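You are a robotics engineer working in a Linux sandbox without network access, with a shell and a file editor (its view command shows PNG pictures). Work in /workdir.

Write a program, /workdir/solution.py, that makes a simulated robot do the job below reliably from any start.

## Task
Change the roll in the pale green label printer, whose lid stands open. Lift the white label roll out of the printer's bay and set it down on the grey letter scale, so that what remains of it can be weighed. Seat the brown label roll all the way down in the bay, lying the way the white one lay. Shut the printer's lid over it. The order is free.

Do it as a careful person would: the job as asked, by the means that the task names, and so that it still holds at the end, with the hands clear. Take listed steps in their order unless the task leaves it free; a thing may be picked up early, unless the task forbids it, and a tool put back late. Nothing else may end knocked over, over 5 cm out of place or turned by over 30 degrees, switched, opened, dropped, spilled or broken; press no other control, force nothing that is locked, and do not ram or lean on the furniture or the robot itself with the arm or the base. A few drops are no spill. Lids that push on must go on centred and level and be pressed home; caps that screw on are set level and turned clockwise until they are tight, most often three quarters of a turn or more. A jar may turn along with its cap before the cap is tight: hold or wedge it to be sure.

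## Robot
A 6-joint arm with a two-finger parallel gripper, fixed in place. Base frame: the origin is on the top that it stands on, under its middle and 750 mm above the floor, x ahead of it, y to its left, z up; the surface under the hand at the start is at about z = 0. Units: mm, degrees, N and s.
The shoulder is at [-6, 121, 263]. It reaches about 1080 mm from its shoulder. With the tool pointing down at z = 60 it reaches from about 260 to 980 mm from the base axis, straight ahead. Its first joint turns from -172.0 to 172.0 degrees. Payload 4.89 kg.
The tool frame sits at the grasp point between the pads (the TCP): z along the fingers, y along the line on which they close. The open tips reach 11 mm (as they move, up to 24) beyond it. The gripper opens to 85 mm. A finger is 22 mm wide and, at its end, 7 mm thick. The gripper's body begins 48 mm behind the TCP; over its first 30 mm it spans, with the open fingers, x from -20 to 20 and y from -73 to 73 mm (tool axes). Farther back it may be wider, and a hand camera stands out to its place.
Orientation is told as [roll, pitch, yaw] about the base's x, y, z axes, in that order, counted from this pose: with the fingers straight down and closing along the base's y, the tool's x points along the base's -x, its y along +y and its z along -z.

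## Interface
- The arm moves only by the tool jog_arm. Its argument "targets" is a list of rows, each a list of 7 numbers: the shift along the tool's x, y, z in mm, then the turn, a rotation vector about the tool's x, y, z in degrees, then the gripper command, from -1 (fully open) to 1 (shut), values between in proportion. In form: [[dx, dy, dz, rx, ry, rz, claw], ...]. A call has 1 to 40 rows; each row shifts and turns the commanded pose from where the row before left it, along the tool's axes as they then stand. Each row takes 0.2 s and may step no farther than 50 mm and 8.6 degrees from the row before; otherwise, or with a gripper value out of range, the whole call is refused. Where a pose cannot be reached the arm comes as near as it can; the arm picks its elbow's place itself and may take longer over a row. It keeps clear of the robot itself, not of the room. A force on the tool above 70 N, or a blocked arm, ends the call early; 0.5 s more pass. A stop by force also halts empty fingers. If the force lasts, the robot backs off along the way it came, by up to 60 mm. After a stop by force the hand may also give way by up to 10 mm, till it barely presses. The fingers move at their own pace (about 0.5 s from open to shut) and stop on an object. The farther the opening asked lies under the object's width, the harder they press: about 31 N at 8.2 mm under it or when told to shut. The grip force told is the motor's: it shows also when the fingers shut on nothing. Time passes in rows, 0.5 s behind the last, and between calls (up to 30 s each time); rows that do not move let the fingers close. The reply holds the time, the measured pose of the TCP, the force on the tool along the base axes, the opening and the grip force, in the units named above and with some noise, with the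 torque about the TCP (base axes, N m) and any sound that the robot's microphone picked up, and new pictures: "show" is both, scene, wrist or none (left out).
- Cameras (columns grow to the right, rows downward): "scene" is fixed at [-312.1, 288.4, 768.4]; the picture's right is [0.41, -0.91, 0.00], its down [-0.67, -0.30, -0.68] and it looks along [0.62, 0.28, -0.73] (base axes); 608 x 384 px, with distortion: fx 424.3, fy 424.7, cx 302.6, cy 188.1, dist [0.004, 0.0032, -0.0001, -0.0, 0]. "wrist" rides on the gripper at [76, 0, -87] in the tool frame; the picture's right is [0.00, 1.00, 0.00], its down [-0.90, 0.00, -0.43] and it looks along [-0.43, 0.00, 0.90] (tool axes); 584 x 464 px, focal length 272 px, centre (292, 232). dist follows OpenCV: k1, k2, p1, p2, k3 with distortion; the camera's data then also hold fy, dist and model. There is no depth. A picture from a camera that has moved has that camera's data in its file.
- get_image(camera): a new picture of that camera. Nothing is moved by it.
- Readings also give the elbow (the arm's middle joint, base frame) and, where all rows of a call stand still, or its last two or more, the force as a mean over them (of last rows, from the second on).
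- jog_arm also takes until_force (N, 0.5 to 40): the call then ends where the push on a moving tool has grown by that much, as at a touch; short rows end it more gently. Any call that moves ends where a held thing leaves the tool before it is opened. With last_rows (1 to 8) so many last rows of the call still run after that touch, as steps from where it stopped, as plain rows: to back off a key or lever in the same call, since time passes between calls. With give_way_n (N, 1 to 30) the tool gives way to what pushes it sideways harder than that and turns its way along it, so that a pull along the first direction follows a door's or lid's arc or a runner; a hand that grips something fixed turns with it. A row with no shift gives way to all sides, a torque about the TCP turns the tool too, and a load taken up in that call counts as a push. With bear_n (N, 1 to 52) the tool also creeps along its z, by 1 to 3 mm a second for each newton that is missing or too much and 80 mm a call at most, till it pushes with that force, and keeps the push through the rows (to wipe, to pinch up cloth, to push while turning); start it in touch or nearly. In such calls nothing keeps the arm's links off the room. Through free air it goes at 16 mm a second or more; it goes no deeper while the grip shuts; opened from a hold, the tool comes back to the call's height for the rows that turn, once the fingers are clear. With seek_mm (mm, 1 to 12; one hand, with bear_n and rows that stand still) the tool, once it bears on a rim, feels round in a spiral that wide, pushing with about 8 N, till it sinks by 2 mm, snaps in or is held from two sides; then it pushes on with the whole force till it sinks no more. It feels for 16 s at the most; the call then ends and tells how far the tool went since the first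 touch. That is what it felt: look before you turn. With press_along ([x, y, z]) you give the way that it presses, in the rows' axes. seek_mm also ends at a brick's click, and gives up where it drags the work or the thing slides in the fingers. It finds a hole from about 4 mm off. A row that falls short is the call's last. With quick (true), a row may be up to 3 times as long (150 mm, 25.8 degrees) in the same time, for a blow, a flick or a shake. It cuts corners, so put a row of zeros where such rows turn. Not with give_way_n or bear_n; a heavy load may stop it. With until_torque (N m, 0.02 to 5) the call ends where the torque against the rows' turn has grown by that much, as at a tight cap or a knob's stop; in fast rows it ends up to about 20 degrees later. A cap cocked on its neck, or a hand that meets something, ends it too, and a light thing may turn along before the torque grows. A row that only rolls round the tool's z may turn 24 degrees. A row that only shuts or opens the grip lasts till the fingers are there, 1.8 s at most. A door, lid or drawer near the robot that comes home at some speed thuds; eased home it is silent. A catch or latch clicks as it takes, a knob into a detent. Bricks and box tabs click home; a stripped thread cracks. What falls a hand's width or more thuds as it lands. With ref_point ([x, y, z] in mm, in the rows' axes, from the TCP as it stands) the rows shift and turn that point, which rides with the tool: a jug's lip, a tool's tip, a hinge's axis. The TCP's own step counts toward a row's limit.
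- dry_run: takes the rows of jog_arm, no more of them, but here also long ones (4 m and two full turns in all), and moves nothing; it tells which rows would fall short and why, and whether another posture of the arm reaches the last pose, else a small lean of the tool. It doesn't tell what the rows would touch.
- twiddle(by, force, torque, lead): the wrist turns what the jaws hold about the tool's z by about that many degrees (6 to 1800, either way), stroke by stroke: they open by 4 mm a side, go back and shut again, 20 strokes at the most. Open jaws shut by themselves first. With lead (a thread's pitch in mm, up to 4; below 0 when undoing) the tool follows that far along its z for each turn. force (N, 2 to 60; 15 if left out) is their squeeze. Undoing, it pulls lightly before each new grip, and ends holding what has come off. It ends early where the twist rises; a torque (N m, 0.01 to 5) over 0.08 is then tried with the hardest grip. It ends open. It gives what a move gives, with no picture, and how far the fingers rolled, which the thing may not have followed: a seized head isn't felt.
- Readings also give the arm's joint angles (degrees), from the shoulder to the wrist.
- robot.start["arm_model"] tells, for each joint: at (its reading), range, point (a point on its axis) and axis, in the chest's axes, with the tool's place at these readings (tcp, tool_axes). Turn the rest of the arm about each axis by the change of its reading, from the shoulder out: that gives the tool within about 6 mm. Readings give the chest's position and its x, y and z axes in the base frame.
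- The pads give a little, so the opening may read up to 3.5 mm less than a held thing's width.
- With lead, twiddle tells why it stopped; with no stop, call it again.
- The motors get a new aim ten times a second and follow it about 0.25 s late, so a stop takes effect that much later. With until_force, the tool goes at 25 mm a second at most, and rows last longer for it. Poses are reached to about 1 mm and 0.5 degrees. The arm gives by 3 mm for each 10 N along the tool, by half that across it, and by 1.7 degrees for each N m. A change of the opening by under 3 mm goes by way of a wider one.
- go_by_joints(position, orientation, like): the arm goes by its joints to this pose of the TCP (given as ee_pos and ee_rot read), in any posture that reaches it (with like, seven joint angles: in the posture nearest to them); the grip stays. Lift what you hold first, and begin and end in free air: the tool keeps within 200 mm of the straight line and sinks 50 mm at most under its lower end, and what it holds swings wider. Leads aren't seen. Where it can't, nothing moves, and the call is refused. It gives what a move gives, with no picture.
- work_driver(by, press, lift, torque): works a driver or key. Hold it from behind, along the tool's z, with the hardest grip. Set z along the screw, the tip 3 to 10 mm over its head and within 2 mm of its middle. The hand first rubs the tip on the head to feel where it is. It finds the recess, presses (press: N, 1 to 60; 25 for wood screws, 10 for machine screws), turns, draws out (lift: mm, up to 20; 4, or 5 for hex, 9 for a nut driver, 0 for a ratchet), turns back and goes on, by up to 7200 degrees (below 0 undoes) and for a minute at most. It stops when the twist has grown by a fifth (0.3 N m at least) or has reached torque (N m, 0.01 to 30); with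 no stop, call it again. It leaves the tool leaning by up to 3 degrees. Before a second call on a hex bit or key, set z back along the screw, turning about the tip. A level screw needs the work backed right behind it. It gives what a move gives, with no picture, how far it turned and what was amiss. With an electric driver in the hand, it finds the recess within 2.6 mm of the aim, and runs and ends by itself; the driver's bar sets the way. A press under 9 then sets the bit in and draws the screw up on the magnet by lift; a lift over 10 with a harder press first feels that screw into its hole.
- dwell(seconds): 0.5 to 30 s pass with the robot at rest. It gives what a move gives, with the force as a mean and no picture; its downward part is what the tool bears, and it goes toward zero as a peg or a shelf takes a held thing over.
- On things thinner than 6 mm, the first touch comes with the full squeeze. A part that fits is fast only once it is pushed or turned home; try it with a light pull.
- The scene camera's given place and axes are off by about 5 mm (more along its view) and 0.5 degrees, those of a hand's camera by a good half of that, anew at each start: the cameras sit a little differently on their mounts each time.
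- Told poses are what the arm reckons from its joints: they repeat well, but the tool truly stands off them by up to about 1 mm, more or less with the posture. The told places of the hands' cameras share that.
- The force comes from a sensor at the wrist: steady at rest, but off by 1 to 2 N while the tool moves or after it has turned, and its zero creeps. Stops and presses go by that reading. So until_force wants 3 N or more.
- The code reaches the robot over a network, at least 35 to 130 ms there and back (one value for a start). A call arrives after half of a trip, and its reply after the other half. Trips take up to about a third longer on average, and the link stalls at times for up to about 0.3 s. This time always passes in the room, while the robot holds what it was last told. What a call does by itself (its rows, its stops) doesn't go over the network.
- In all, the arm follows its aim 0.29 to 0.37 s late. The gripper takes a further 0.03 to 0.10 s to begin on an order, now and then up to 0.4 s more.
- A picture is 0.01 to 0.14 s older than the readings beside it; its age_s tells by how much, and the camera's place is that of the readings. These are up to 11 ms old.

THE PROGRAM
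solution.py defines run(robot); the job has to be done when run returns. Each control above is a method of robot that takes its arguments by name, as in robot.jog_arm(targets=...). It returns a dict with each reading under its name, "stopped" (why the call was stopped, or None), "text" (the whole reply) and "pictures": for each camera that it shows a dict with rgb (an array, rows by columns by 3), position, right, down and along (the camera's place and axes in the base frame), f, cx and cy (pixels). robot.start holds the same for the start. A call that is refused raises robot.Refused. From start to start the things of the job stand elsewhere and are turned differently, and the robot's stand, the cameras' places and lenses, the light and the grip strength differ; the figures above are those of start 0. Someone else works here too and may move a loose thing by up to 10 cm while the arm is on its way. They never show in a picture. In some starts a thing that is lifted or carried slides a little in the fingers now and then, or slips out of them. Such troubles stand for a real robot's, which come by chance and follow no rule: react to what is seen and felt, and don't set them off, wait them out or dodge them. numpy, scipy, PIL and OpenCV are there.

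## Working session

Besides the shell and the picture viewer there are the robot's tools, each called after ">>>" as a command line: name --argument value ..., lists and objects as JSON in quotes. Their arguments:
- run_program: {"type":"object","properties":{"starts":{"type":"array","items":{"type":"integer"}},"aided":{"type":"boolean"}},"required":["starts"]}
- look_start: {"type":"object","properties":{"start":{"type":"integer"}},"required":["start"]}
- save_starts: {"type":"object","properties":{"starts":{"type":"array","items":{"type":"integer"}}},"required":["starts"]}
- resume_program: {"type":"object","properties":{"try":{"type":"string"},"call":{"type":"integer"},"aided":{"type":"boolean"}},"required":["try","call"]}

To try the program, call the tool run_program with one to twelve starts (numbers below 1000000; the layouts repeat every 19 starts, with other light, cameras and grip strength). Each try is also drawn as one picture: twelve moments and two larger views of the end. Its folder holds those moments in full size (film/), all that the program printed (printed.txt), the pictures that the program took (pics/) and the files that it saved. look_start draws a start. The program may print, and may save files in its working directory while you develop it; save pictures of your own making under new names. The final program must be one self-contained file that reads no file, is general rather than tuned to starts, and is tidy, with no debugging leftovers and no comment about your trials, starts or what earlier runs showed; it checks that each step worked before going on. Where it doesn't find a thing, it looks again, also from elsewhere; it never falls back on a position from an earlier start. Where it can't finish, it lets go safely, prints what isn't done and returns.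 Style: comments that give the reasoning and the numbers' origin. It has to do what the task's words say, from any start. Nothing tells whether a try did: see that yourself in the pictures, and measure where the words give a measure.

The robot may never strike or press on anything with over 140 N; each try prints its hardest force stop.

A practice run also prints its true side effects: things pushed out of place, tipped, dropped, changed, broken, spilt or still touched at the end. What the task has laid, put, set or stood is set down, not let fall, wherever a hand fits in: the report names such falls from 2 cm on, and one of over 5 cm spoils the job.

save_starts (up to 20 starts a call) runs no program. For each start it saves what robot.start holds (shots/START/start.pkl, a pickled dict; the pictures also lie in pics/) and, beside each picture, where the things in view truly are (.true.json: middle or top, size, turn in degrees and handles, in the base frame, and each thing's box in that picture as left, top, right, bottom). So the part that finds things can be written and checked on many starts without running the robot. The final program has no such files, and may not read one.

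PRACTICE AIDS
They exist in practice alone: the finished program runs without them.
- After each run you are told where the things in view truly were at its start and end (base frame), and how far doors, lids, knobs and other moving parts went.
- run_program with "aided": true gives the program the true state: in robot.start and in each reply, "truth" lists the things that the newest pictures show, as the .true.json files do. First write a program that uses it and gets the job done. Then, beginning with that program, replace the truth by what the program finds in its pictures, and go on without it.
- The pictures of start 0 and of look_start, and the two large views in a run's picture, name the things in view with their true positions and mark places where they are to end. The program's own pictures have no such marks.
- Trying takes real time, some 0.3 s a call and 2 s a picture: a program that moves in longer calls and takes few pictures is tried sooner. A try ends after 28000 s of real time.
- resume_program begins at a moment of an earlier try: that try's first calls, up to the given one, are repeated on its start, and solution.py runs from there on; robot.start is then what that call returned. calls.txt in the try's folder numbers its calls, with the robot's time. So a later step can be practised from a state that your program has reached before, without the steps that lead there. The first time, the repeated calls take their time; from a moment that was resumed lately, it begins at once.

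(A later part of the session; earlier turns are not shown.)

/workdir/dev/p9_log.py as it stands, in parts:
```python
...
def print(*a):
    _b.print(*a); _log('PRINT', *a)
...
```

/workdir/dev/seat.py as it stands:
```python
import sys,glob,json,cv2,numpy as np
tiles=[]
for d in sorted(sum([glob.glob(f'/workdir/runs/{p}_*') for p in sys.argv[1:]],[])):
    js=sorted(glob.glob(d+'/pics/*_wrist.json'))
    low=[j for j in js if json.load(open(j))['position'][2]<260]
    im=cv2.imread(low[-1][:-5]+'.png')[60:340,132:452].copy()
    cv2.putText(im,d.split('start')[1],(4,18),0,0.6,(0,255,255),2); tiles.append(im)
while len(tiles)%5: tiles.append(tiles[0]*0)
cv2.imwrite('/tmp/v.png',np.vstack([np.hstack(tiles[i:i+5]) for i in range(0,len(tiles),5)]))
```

View /tmp/v.png

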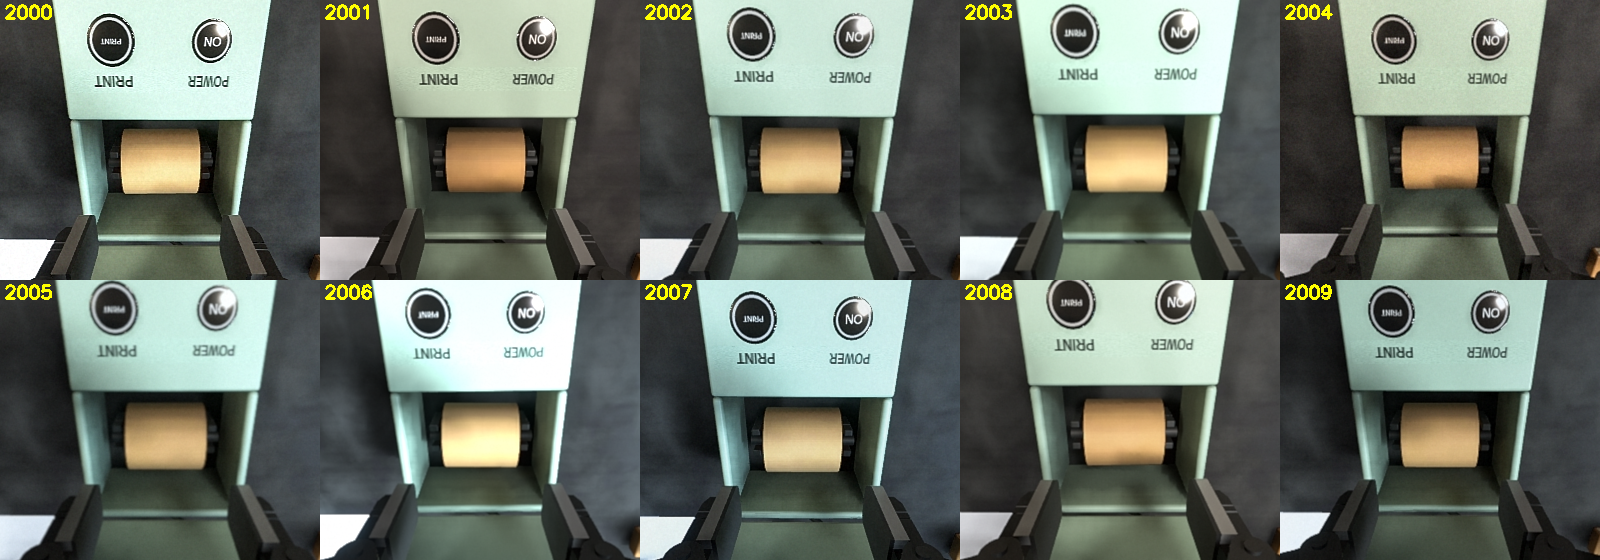

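>>> run_program --starts '[2010,2011,2012,2013,2014,2015,2016,2017,2018]'

```text
start 2010: the program ran to its end; ended at 199 s after 96 calls; force stops 0; side effects: none; picture: runs/036_start2010/film.png
truly, at the start (base frame, mm): white label roll middle [750.0, -68.0, 34.0], turned -180.0 degrees; letter scale pan top [980.0, -383.0, 18.0], turned 180.0 degrees; kraft label roll middle [373.0, 88.0, 24.0], turned -167.0 degrees; roll bay top [750.0, -68.0, 8.0], turned -180.0 degrees; label printer lid middle [750.0, -127.0, 117.0], turned to 105.0 degrees (shut 0.0, open 105.0); print key middle [725.0, 12.0, 70.0], slid to -0.0 (shut 0.0, open 2.0); printer power key middle [775.0, 12.0, 70.0], slid to -0.0 (shut 0.0, open 2.0)
truly, at the end (base frame, mm): white label roll middle [983.0, -384.0, 42.0], turned -113.0 degrees; letter scale pan top [980.0, -383.0, 18.0], turned -180.0 degrees; label printer lid middle [750.0, -70.0, 73.0], turned to -0.0 degrees (shut 0.0, open 105.0); letter scale tare button middle [925.0, -279.0, 19.0], slid to -0.0 (shut 0.0, open 2.0); rubber stamp middle [940.0, -200.0, 39.0], turned 180.0 degrees; ink pad middle [832.0, -400.0, 8.0], turned 180.0 degrees; label printer plug middle [720.0, -240.0, 22.0], turned 180.0 degrees; label printer cord middle [748.0, -173.0, 34.0]; letter scale middle [980.0, -365.0, 9.0], turned -180.0 degrees; ink pad middle [716.0, -400.0, 8.0], turned 180.0 degrees; stapler arm middle [1089.0, -205.0, 41.0], turned to -0.0 degrees (shut 0.0, open 9.0); stapler middle [1090.0, -205.0, 16.0], turned -174.0 degrees; tape dispenser middle [615.0, -310.0, 36.0], turned -94.0 degrees; glue stick middle [720.0, -535.0, 49.0], turned -180.0 degrees; printer power key middle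 [775.0, 12.0, 70.0], slid to -0.0 (shut 0.0, open 2.0); label printer middle [750.0, -16.0, 35.0], turned -180.0 degrees
truly, parts that move: label printer lid turns from 0 (shut) to 105 (open) degrees: 105 at the start, -0 to 105 on the way, -0 at the end; print key slides from 0 (shut) to 2 (open) mm: -0 at the start, -0 to -0 on the way, -0 at the end; printer power key slides from 0 (shut) to 2 (open) mm: -0 at the start, -0 to -0 on the way, -0 at the end; letter scale tare button slides from 0 (shut) to 2 (open) mm: -0 at the start, -0 to -0 on the way, -0 at the end; stapler arm turns from 0 (shut) to 9 (open) degrees: -0 at the start, -0 to -0 on the way, -0 at the end; tapes drawer slides from 0 (shut) to 110 (open) mm: 0 at the start, 0 to 0 on the way, 0 at the end; erasers drawer slides from 0 (shut) to 110 (open) mm: 0 at the start, 0 to 0 on the way, 0 at the end; clips drawer slides from 0 (shut) to 110 (open) mm: 0 at the start, 0 to 0 on the way, 0 at the end
done: white roll on the scale
done: brown roll seated
done: lid shut

start 2011: the program ran to its end; ended at 226 s after 112 calls; force stops 0; side effects: none; picture: runs/036_start2011/film.png
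truly, at the start (base frame, mm): white label roll middle [69.0, 650.0, 34.0], turned -90.0 degrees; letter scale pan top [383.0, 880.0, 18.0], turned -90.0 degrees; kraft label roll middle [133.0, 541.0, 24.0], turned 110.0 degrees; roll bay top [69.0, 650.0, 8.0], turned -90.0 degrees; label printer lid middle [127.0, 650.0, 117.0], turned to 105.0 degrees (shut 0.0, open 105.0); print key middle [-12.0, 625.0, 70.0], slid to -0.0 (shut 0.0, open 2.0); printer power key middle [-12.0, 675.0, 70.0], slid to -0.0 (shut 0.0, open 2.0); label printer middle [16.0, 650.0, 35.0], turned -90.0 degrees; label printer cord middle [172.0, 646.0, 36.0]
truly, at the end (base frame, mm): white label roll middle [385.0, 884.0, 42.0], turned -20.0 degrees; letter scale pan top [383.0, 880.0, 18.0], turned -90.0 degrees; letter scale tare button middle [279.0, 825.0, 19.0], slid to -0.0 (shut 0.0, open 2.0); rubber stamp middle [200.0, 840.0, 39.0], turned -90.0 degrees; letter scale middle [365.0, 880.0, 9.0], turned -90.0 degrees; ink pad middle [400.0, 732.0, 8.0], turned -90.0 degrees; stapler arm middle [205.0, 989.0, 41.0], turned to -0.0 degrees (shut 0.0, open 9.0); stapler middle [205.0, 990.0, 16.0], turned -84.0 degrees; label printer plug middle [240.0, 620.0, 22.0], turned -90.0 degrees; label printer cord middle [172.0, 646.0, 36.0]; ink pad middle [400.0, 616.0, 8.0], turned -90.0 degrees; glue stick middle [535.0, 620.0, 49.0], turned -90.0 degrees; trinket dish middle [670.0, 785.0, 162.0], turned -90.0 degrees; dial middle [670.0, 890.0, 198.0], turned to 0.0 degrees (shut 0.0, open 355.0); tape dispenser middle [310.0, 515.0, 36.0], turned -4.0 degrees; timer middle [670.0, 890.0, 167.0], turned -90.0 degrees
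truly, parts that move: label printer lid turns from 0 (shut) to 105 (open) degrees: 105 at the start, -0 to 105 on the way, -0 at the end; print key slides from 0 (shut) to 2 (open) mm: -0 at the start, -0 to -0 on the way, -0 at the end; printer power key slides from 0 (shut) to 2 (open) mm: -0 at the start, -0 to -0 on the way, -0 at the end; letter scale tare button slides from 0 (shut) to 2 (open) mm: -0 at the start, -0 to -0 on the way, -0 at the end; stapler arm turns from 0 (shut) to 9 (open) degrees: -0 at the start, -0 to -0 on the way, -0 at the end; dial turns from 0 (shut) to 355 (open) degrees: 0 at the start, 0 to 0 on the way, 0 at the end; tapes drawer slides from 0 (shut) to 110 (open) mm: 0 at the start, 0 to 0 on the way, 0 at the end; clips drawer slides from 0 (shut) to 110 (open) mm: 0 at the start, 0 to 0 on the way, 0 at the end
the brown roll does not show where it was
done: white roll on the scale
done: brown roll seated
done: lid shut

start 2012: the program ran to its end; ended at 199 s after 98 calls; force stops 0; side effects: none; picture: runs/036_start2012/film.png
truly, at the start (base frame, mm): white label roll middle [508.0, 411.0, 34.0], turned -135.0 degrees; letter scale pan top [893.0, 352.0, 18.0], turned -135.0 degrees; kraft label roll middle [230.0, 209.0, 24.0], turned 84.0 degrees; label printer lid middle [549.0, 370.0, 117.0], turned to 105.0 degrees (shut 0.0, open 105.0); print key middle [433.0, 451.0, 70.0], slid to -0.0 (shut 0.0, open 2.0); printer power key middle [469.0, 486.0, 70.0], slid to -0.0 (shut 0.0, open 2.0)
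truly, at the end (base frame, mm): white label roll middle [885.0, 350.0, 42.0], turned -67.0 degrees; letter scale pan top [893.0, 352.0, 18.0], turned -135.0 degrees; label printer lid middle [509.0, 411.0, 73.0], turned to -0.0 degrees (shut 0.0, open 105.0); letter scale tare button middle [781.0, 386.0, 19.0], slid to -0.0 (shut 0.0, open 2.0); letter scale middle [880.0, 364.0, 9.0], turned -135.0 degrees; rubber stamp middle [735.0, 453.0, 39.0], turned -135.0 degrees; stapler arm middle [844.0, 554.0, 41.0], turned to -0.0 degrees (shut 0.0, open 9.0); ink pad middle [800.0, 235.0, 8.0], turned -135.0 degrees; stapler middle [845.0, 555.0, 16.0], turned -129.0 degrees; label printer plug middle [608.0, 269.0, 22.0], turned -135.0 degrees; label printer cord middle [580.0, 336.0, 34.0]; ink pad middle [718.0, 153.0, 8.0], turned -135.0 degrees; timer middle [1103.0, 156.0, 167.0], turned -135.0 degrees; trinket dish middle [1029.0, 82.0, 162.0], turned -135.0 degrees; glue stick middle [817.0, 60.0, 49.0], turned -135.0 degrees; tapes drawer middle [1099.0, 168.0, 100.0], slid to 0.0 (shut 0.0, open 110.0)
truly, parts that move: label printer lid turns from 0 (shut) to 105 (open) degrees: 105 at the start, -0 to 105 on the way, -0 at the end; print key slides from 0 (shut) to 2 (open) mm: -0 at the start, -0 to -0 on the way, -0 at the end; printer power key slides from 0 (shut) to 2 (open) mm: -0 at the start, -0 to -0 on the way, -0 at the end; letter scale tare button slides from 0 (shut) to 2 (open) mm: -0 at the start, -0 to -0 on the way, -0 at the end; stapler arm turns from 0 (shut) to 9 (open) degrees: -0 at the start, -0 to -0 on the way, -0 at the end; tapes drawer slides from 0 (shut) to 110 (open) mm: 0 at the start, 0 to 0 on the way, 0 at the end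; dial turns from 0 (shut) to 355 (open) degrees: 0 at the start, 0 to 0 on the way, 0 at the end; erasers drawer slides from 0 (shut) to 110 (open) mm: 0 at the start, 0 to 0 on the way, 0 at the end
done: white roll on the scale
done: brown roll seated
done: lid shut

start 2013: the program ran to its end; ended at 373 s after 189 calls; force stops 0; side effects: none; picture: runs/036_start2013/film.png
truly, at the start (base frame, mm): white label roll middle [508.0, 411.0, 34.0], turned -135.0 degrees; letter scale pan top [893.0, 351.0, 18.0], turned -135.0 degrees; kraft label roll middle [281.0, 179.0, 24.0], turned 11.0 degrees; label printer lid middle [550.0, 370.0, 117.0], turned to 105.0 degrees (shut 0.0, open 105.0); print key middle [433.0, 450.0, 70.0], slid to -0.0 (shut 0.0, open 2.0); printer power key middle [469.0, 486.0, 70.0], slid to -0.0 (shut 0.0, open 2.0); label printer middle [471.0, 448.0, 35.0], turned -135.0 degrees
truly, at the end (base frame, mm): white label roll middle [897.0, 354.0, 42.0], turned -67.0 degrees; letter scale pan top [893.0, 351.0, 18.0], turned -135.0 degrees; label printer lid middle [509.0, 410.0, 73.0], turned to -0.0 degrees (shut 0.0, open 105.0); letter scale tare button middle [781.0, 386.0, 19.0], slid to -0.0 (shut 0.0, open 2.0); letter scale middle [880.0, 364.0, 9.0], turned -135.0 degrees; rubber stamp middle [735.0, 453.0, 39.0], turned -135.0 degrees; ink pad middle [800.0, 235.0, 8.0], turned -135.0 degrees; stapler arm middle [844.0, 554.0, 41.0], turned to -0.0 degrees (shut 0.0, open 9.0); stapler middle [845.0, 555.0, 16.0], turned -129.0 degrees; label printer plug middle [608.0, 269.0, 22.0], turned -135.0 degrees; label printer cord middle [580.0, 336.0, 34.0]; ink pad middle [718.0,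 153.0, 8.0], turned -135.0 degrees; dial middle [1103.0, 156.0, 198.0], turned to 0.0 degrees (shut 0.0, open 355.0); timer middle [1103.0, 156.0, 167.0], turned -135.0 degrees; trinket dish middle [1029.0, 81.0, 162.0], turned -135.0 degrees; tapes drawer middle [1099.0, 168.0, 100.0], slid to 0.0 (shut 0.0, open 110.0)
truly, parts that move: label printer lid turns from 0 (shut) to 105 (open) degrees: 105 at the start, -0 to 105 on the way, -0 at the end; print key slides from 0 (shut) to 2 (open) mm: -0 at the start, -0 to -0 on the way, -0 at the end; printer power key slides from 0 (shut) to 2 (open) mm: -0 at the start, -0 to -0 on the way, -0 at the end; letter scale tare button slides from 0 (shut) to 2 (open) mm: -0 at the start, -0 to -0 on the way, -0 at the end; stapler arm turns from 0 (shut) to 9 (open) degrees: -0 at the start, -0 to -0 on the way, -0 at the end; dial turns from 0 (shut) to 355 (open) degrees: 0 at the start, 0 to 0 on the way, 0 at the end; tapes drawer slides from 0 (shut) to 110 (open) mm: 0 at the start, 0 to 0 on the way, 0 at the end; erasers drawer slides from 0 (shut) to 110 (open) mm: 0 at the start, 0 to 0 on the way, 0 at the end
the white roll slipped out of the fingers
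the white roll slipped out of the fingers
the white roll slipped out of the fingers
done: white roll on the scale
done: brown roll seated
done: lid shut

start 2014: the program ran to its end; ended at 199 s after 95 calls; force stops 0; side effects: none; picture: runs/036_start2014/film.png
truly, at the start (base frame, mm): white label roll middle [69.0, 650.0, 34.0], turned -90.0 degrees; letter scale pan top [383.0, 880.0, 18.0], turned -90.0 degrees; kraft label roll middle [12.0, 422.0, 24.0], turned -108.0 degrees; label printer lid middle [127.0, 650.0, 117.0], turned to 105.0 degrees (shut 0.0, open 105.0); metal feather bookmark middle [346.0, 276.0, 16.0], turned -90.0 degrees; bird bookmark middle [252.0, 284.0, 15.0], turned -90.0 degrees; highlighter cap middle [393.0, 294.0, 6.0], turned -90.0 degrees; wrapped notebook middle [274.0, 249.0, 8.0], turned -90.0 degrees; heart corner bookmark middle [331.0, 215.0, 16.0], turned -90.0 degrees; highlighter cap middle [409.0, 293.0, 6.0], turned -90.0 degrees; zebra bookmark middle [233.0, 228.0, 15.0], turned -90.0 degrees; tape dispenser middle [310.0, 515.0, 36.0], turned -4.0 degrees; highlighter middle [393.0, 241.0, 6.0], turned -90.0 degrees; highlighter middle [409.0, 239.0, 6.0], turned -90.0 degrees; stylus pen middle [425.0, 244.0, 6.0], turned -90.0 degrees; empty wrapper middle [462.0, 422.0, 1.0], its own corners [[436.0, 467.0, 0.0], [459.0, 370.0, 1.0], [488.0, 377.0, 1.0], [465.0, 474.0, 1.0]], 100% lying open
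truly, at the end (base frame, mm): white label roll middle [385.0, 883.0, 42.0], turned -20.0 degrees; letter scale pan top [383.0, 880.0, 18.0], turned -90.0 degrees; kraft label roll middle [69.0, 650.0, 34.0], turned -90.0 degrees; label printer lid middle [70.0, 650.0, 73.0], turned to -0.0 degrees (shut 0.0, open 105.0); letter scale tare button middle [279.0, 825.0, 19.0], slid to -0.0 (shut 0.0, open 2.0); rubber stamp middle [200.0, 840.0, 39.0], turned -90.0 degrees; letter scale middle [365.0, 880.0, 9.0], turned -90.0 degrees; ink pad middle [400.0, 732.0, 8.0], turned -90.0 degrees; stapler arm middle [205.0, 989.0, 41.0], turned to -0.0 degrees (shut 0.0, open 9.0); stapler middle [205.0, 990.0, 16.0], turned -84.0 degrees; label printer plug middle [240.0, 620.0, 22.0], turned -90.0 degrees; label printer cord middle [173.0, 648.0, 34.0]; ink pad middle [400.0, 616.0, 8.0], turned -90.0 degrees; glue stick middle [535.0, 620.0, 49.0], turned -90.0 degrees; trinket dish middle [670.0, 785.0, 162.0], turned -90.0 degrees; dial middle [670.0, 890.0, 198.0], turned to 0.0 degrees (shut 0.0, open 355.0)
truly, parts that move: label printer lid turns from 0 (shut) to 105 (open) degrees: 105 at the start, -0 to 105 on the way, -0 at the end; printer power key slides from 0 (shut) to 2 (open) mm: -0 at the start, -0 to -0 on the way, -0 at the end; print key slides from 0 (shut) to 2 (open) mm: -0 at the start, -0 to -0 on the way, -0 at the end; letter scale tare button slides from 0 (shut) to 2 (open) mm: -0 at the start, -0 to -0 on the way, -0 at the end; stapler arm turns from 0 (shut) to 9 (open) degrees: -0 at the start, -0 to -0 on the way, -0 at the end; dial turns from 0 (shut) to 355 (open) degrees: 0 at the start, 0 to 0 on the way, 0 at the end; clips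 drawer slides from 0 (shut) to 110 (open) mm: 0 at the start, 0 to 0 on the way, 0 at the end; tapes drawer slides from 0 (shut) to 110 (open) mm: 0 at the start, 0 to 0 on the way, 0 at the end
done: white roll on the scale
done: brown roll seated
done: lid shut

start 2015: the program ran to its end; ended at 197 s after 94 calls; force stops 0; side effects: none; picture: runs/036_start2015/film.png
truly, at the start (base frame, mm): white label roll middle [473.0, 376.0, 34.0], turned -135.0 degrees; letter scale pan top [858.0, 316.0, 18.0], turned -135.0 degrees; kraft label roll middle [240.0, 266.0, 24.0], turned -128.0 degrees; label printer lid middle [514.0, 334.0, 117.0], turned to 105.0 degrees (shut 0.0, open 105.0); print key middle [398.0, 415.0, 70.0], slid to -0.0 (shut 0.0, open 2.0); printer power key middle [433.0, 450.0, 70.0], slid to -0.0 (shut 0.0, open 2.0)
truly, at the end (base frame, mm): white label roll middle [857.0, 316.0, 42.0], turned -68.0 degrees; letter scale pan top [858.0, 316.0, 18.0], turned -135.0 degrees; label printer lid middle [473.0, 375.0, 73.0], turned to -0.0 degrees (shut 0.0, open 105.0); letter scale middle [845.0, 329.0, 9.0], turned -135.0 degrees; letter scale tare button middle [745.0, 351.0, 19.0], slid to -0.0 (shut 0.0, open 2.0); stapler arm middle [809.0, 519.0, 41.0], turned to -0.0 degrees (shut 0.0, open 9.0); rubber stamp middle [700.0, 417.0, 39.0], turned -135.0 degrees; stapler middle [810.0, 520.0, 16.0], turned -129.0 degrees; ink pad middle [765.0, 200.0, 8.0], turned -135.0 degrees; tapes drawer middle [1064.0, 133.0, 100.0], slid to 0.0 (shut 0.0, open 110.0); badge press plunger middle [1032.0, 636.0, 163.0], slid to -0.0 (shut 0.0, open 46.0); rose badge blank middle [909.0, 612.0, 3.0],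 turned -135.0 degrees; trinket dish middle [993.0, 46.0, 162.0], turned -135.0 degrees; label printer plug middle [573.0, 233.0, 22.0], turned -135.0 degrees; label printer cord middle [545.0, 300.0, 34.0]; ink pad middle [683.0, 118.0, 8.0], turned -135.0 degrees
truly, parts that move: label printer lid turns from 0 (shut) to 105 (open) degrees: 105 at the start, -0 to 105 on the way, -0 at the end; print key slides from 0 (shut) to 2 (open) mm: -0 at the start, -0 to -0 on the way, -0 at the end; printer power key slides from 0 (shut) to 2 (open) mm: -0 at the start, -0 to -0 on the way, -0 at the end; letter scale tare button slides from 0 (shut) to 2 (open) mm: -0 at the start, -0 to -0 on the way, -0 at the end; stapler arm turns from 0 (shut) to 9 (open) degrees: -0 at the start, -0 to -0 on the way, -0 at the end; tapes drawer slides from 0 (shut) to 110 (open) mm: 0 at the start, 0 to 0 on the way, 0 at the end; clips drawer slides from 0 (shut) to 110 (open) mm: 0 at the start, 0 to 0 on the way, 0 at the end; badge press plunger slides from 0 (shut) to 46 (open) mm: -0 at the start, -0 to -0 on the way, -0 at the end
done: white roll on the scale
done: brown roll seated
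done: lid shut

start 2016: the program ran to its end; ended at 237 s after 114 calls; force stops 0; side effects: none; picture: runs/036_start2016/film.png
truly, at the start (base frame, mm): white label roll middle [69.0, 650.0, 34.0], turned -90.0 degrees; letter scale pan top [383.0, 880.0, 18.0], turned -90.0 degrees; kraft label roll middle [77.0, 415.0, 24.0], turned 51.0 degrees; label printer lid middle [127.0, 650.0, 117.0], turned to 105.0 degrees (shut 0.0, open 105.0); tape dispenser middle [310.0, 515.0, 36.0], turned -4.0 degrees; label printer plug middle [240.0, 620.0, 22.0], turned -90.0 degrees; bird bookmark middle [252.0, 284.0, 15.0], turned -90.0 degrees; metal feather bookmark middle [346.0, 276.0, 16.0], turned -90.0 degrees; label printer cord middle [173.0, 648.0, 34.0]; highlighter cap middle [393.0, 294.0, 6.0], turned -90.0 degrees; wrapped notebook middle [274.0, 249.0, 8.0], turned -90.0 degrees; empty wrapper middle [462.0, 422.0, 1.0], its own corners [[436.0, 467.0, 0.0], [459.0, 370.0, 1.0], [488.0, 377.0, 1.0], [465.0, 474.0, 1.0]], 100% lying open; ink pad middle [400.0, 616.0, 8.0], turned -90.0 degrees; highlighter cap middle [409.0, 293.0, 6.0], turned -90.0 degrees; zebra bookmark middle [233.0, 228.0, 15.0], turned -90.0 degrees; heart corner bookmark middle [331.0, 215.0, 16.0], turned -90.0 degrees
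truly, at the end (base frame, mm): white label roll middle [384.0, 884.0, 42.0], turned -20.0 degrees; letter scale pan top [383.0, 880.0, 18.0], turned -90.0 degrees; label printer lid middle [70.0, 651.0, 73.0], turned to -0.0 degrees (shut 0.0, open 105.0); letter scale tare button middle [279.0, 825.0, 19.0], slid to -0.0 (shut 0.0, open 2.0); rubber stamp middle [200.0, 840.0, 39.0], turned -90.0 degrees; letter scale middle [365.0, 880.0, 9.0], turned -90.0 degrees; ink pad middle [400.0, 732.0, 8.0], turned -90.0 degrees; stapler arm middle [205.0, 989.0, 41.0], turned to -0.0 degrees (shut 0.0, open 9.0); stapler middle [205.0, 990.0, 16.0], turned -84.0 degrees; label printer plug middle [240.0, 620.0, 22.0], turned -90.0 degrees; label printer cord middle [173.0, 648.0, 34.0]; ink pad middle [400.0, 616.0, 8.0], turned -90.0 degrees; dial middle [670.0, 890.0, 198.0], turned to 0.0 degrees (shut 0.0, open 355.0); trinket dish middle [670.0, 785.0, 162.0], turned -90.0 degrees; tape dispenser middle [310.0, 515.0, 36.0], turned -4.0 degrees; timer middle [670.0, 890.0, 167.0], turned -90.0 degrees
truly, parts that move: label printer lid turns from 0 (shut) to 105 (open) degrees: 105 at the start, -0 to 105 on the way, -0 at the end; printer power key slides from 0 (shut) to 2 (open) mm: -0 at the start, -0 to -0 on the way, -0 at the end; print key slides from 0 (shut) to 2 (open) mm: -0 at the start, -0 to -0 on the way, -0 at the end; letter scale tare button slides from 0 (shut) to 2 (open) mm: -0 at the start, -0 to -0 on the way, -0 at the end; stapler arm turns from 0 (shut) to 9 (open) degrees: -0 at the start, -0 to -0 on the way, -0 at the end; dial turns from 0 (shut) to 355 (open) degrees: 0 at the start, 0 to 0 on the way, 0 at the end; tapes drawer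 slides from 0 (shut) to 110 (open) mm: 0 at the start, 0 to 0 on the way, 0 at the end; erasers drawer slides from 0 (shut) to 110 (open) mm: 0 at the start, 0 to 0 on the way, 0 at the end
the fingers did not close squarely on the brown roll
done: white roll on the scale
done: brown roll seated
done: lid shut

start 2017: the program ran to its end; ended at 206 s after 95 calls; force stops 0; side effects: none; picture: runs/036_start2017/film.png
truly, at the start (base frame, mm): white label roll middle [69.0, 600.0, 34.0], turned -90.0 degrees; letter scale pan top [383.0, 830.0, 18.0], turned -90.0 degrees; kraft label roll middle [-6.0, 498.0, 24.0], turned 25.0 degrees; roll bay top [69.0, 600.0, 8.0], turned -90.0 degrees; label printer lid middle [127.0, 600.0, 117.0], turned to 105.0 degrees (shut 0.0, open 105.0); printer power key middle [-12.0, 625.0, 70.0], slid to -0.0 (shut 0.0, open 2.0); print key middle [-12.0, 575.0, 70.0], slid to -0.0 (shut 0.0, open 2.0); label printer middle [16.0, 600.0, 35.0], turned -90.0 degrees; label printer cord middle [173.0, 598.0, 34.0]; label printer plug middle [240.0, 570.0, 22.0], turned -90.0 degrees; rubber stamp middle [200.0, 790.0, 39.0], turned -90.0 degrees; letter scale tare button middle [279.0, 775.0, 19.0], slid to -0.0 (shut 0.0, open 2.0)
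truly, at the end (base frame, mm): white label roll middle [385.0, 834.0, 42.0], turned -21.0 degrees; letter scale pan top [383.0, 830.0, 18.0], turned -90.0 degrees; label printer lid middle [70.0, 601.0, 73.0], turned to -0.0 degrees (shut 0.0, open 105.0); letter scale tare button middle [279.0, 775.0, 19.0], slid to -0.0 (shut 0.0, open 2.0); letter scale middle [365.0, 830.0, 9.0], turned -90.0 degrees; rubber stamp middle [200.0, 790.0, 39.0], turned -90.0 degrees; stapler arm middle [205.0, 939.0, 41.0], turned to -0.0 degrees (shut 0.0, open 9.0); ink pad middle [400.0, 682.0, 8.0], turned -90.0 degrees; stapler middle [205.0, 940.0, 16.0], turned -84.0 degrees; label printer plug middle [240.0, 570.0, 22.0], turned -90.0 degrees; label printer cord middle [173.0, 598.0, 34.0]; ink pad middle [400.0, 566.0, 8.0], turned -90.0 degrees; dial middle [670.0, 840.0, 198.0], turned to 0.0 degrees (shut 0.0, open 355.0); timer middle [670.0, 840.0, 167.0], turned -90.0 degrees; tapes drawer middle [658.0, 846.0, 100.0], slid to 0.0 (shut 0.0, open 110.0); trinket dish middle [670.0, 735.0, 162.0], turned -90.0 degrees
truly, parts that move: label printer lid turns from 0 (shut) to 105 (open) degrees: 105 at the start, -0 to 105 on the way, -0 at the end; printer power key slides from 0 (shut) to 2 (open) mm: -0 at the start, -0 to -0 on the way, -0 at the end; print key slides from 0 (shut) to 2 (open) mm: -0 at the start, -0 to -0 on the way, -0 at the end; letter scale tare button slides from 0 (shut) to 2 (open) mm: -0 at the start, -0 to -0 on the way, -0 at the end; stapler arm turns from 0 (shut) to 9 (open) degrees: -0 at the start, -0 to -0 on the way, -0 at the end; dial turns from 0 (shut) to 355 (open) degrees: 0 at the start, 0 to 0 on the way, 0 at the end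; tapes drawer slides from 0 (shut) to 110 (open) mm: 0 at the start, 0 to 0 on the way, 0 at the end; erasers drawer slides from 0 (shut) to 110 (open) mm: 0 at the start, 0 to 0 on the way, 0 at the end
done: white roll on the scale
done: brown roll seated
done: lid shut

start 2018: the program ran to its end; ended at 205 s after 97 calls; force stops 0; side effects: none; picture: runs/036_start2018/film.png
truly, at the start (base frame, mm): white label roll middle [750.0, -68.0, 34.0], turned -180.0 degrees; letter scale pan top [980.0, -383.0, 18.0], turned 180.0 degrees; kraft label roll middle [344.0, 40.0, 24.0], turned 11.0 degrees; roll bay top [750.0, -68.0, 8.0], turned -180.0 degrees; label printer lid middle [750.0, -127.0, 117.0], turned to 105.0 degrees (shut 0.0, open 105.0); print key middle [725.0, 12.0, 70.0], slid to -0.0 (shut 0.0, open 2.0); printer power key middle [775.0, 12.0, 70.0], slid to -0.0 (shut 0.0, open 2.0); label printer middle [750.0, -16.0, 35.0], turned -180.0 degrees; label printer cord middle [748.0, -173.0, 34.0]
truly, at the end (base frame, mm): white label roll middle [984.0, -385.0, 42.0], turned -112.0 degrees; letter scale pan top [980.0, -383.0, 18.0], turned -180.0 degrees; roll bay top [751.0, -69.0, 8.0], turned -180.0 degrees; label printer lid middle [751.0, -70.0, 73.0], turned to -0.0 degrees (shut 0.0, open 105.0); letter scale tare button middle [925.0, -279.0, 19.0], slid to -0.0 (shut 0.0, open 2.0); rubber stamp middle [940.0, -200.0, 39.0], turned 180.0 degrees; ink pad middle [832.0, -400.0, 8.0], turned 180.0 degrees; label printer plug middle [720.0, -240.0, 22.0], turned 180.0 degrees; label printer cord middle [748.0, -173.0, 34.0]; letter scale middle [980.0, -365.0, 9.0], turned -180.0 degrees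; ink pad middle [716.0, -400.0, 8.0], turned 180.0 degrees; stapler arm middle [1089.0, -205.0, 41.0], turned to -0.0 degrees (shut 0.0, open 9.0); stapler middle [1090.0, -205.0, 16.0], turned -174.0 degrees; tape dispenser middle [615.0, -310.0, 36.0], turned -94.0 degrees; glue stick middle [720.0, -535.0, 49.0], turned -180.0 degrees; printer power key middle [775.0, 12.0, 70.0], slid to -0.0 (shut 0.0, open 2.0)
truly, parts that move: label printer lid turns from 0 (shut) to 105 (open) degrees: 105 at the start, -0 to 105 on the way, -0 at the end; print key slides from 0 (shut) to 2 (open) mm: -0 at the start, -0 to -0 on the way, -0 at the end; printer power key slides from 0 (shut) to 2 (open) mm: -0 at the start, -0 to -0 on the way, -0 at the end; letter scale tare button slides from 0 (shut) to 2 (open) mm: -0 at the start, -0 to -0 on the way, -0 at the end; stapler arm turns from 0 (shut) to 9 (open) degrees: -0 at the start, -0 to -0 on the way, -0 at the end; tapes drawer slides from 0 (shut) to 110 (open) mm: 0 at the start, 0 to 0 on the way, 0 at the end; erasers drawer slides from 0 (shut) to 110 (open) mm: 0 at the start, 0 to 0 on the way, 0 at the end; clips drawer slides from 0 (shut) to 110 (open) mm: 0 at the start, 0 to 0 on the way, 0 at the end
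done: white roll on the scale
done: brown roll seated
done: lid shut
```

```bash
cd /workdir && python3 dev/seat.py 036 && python3 -c "
import random; random.seed(5)
print([random.randrange(200,50000)*19+l for l in (18,18,17,17,5,5,13,13,4,14,1,10)])"
```

```text
[779436, 321878, 927464, 450241, 863536, 925096, 815702, 663797, 39904, 583599, 313900, 811899]
```

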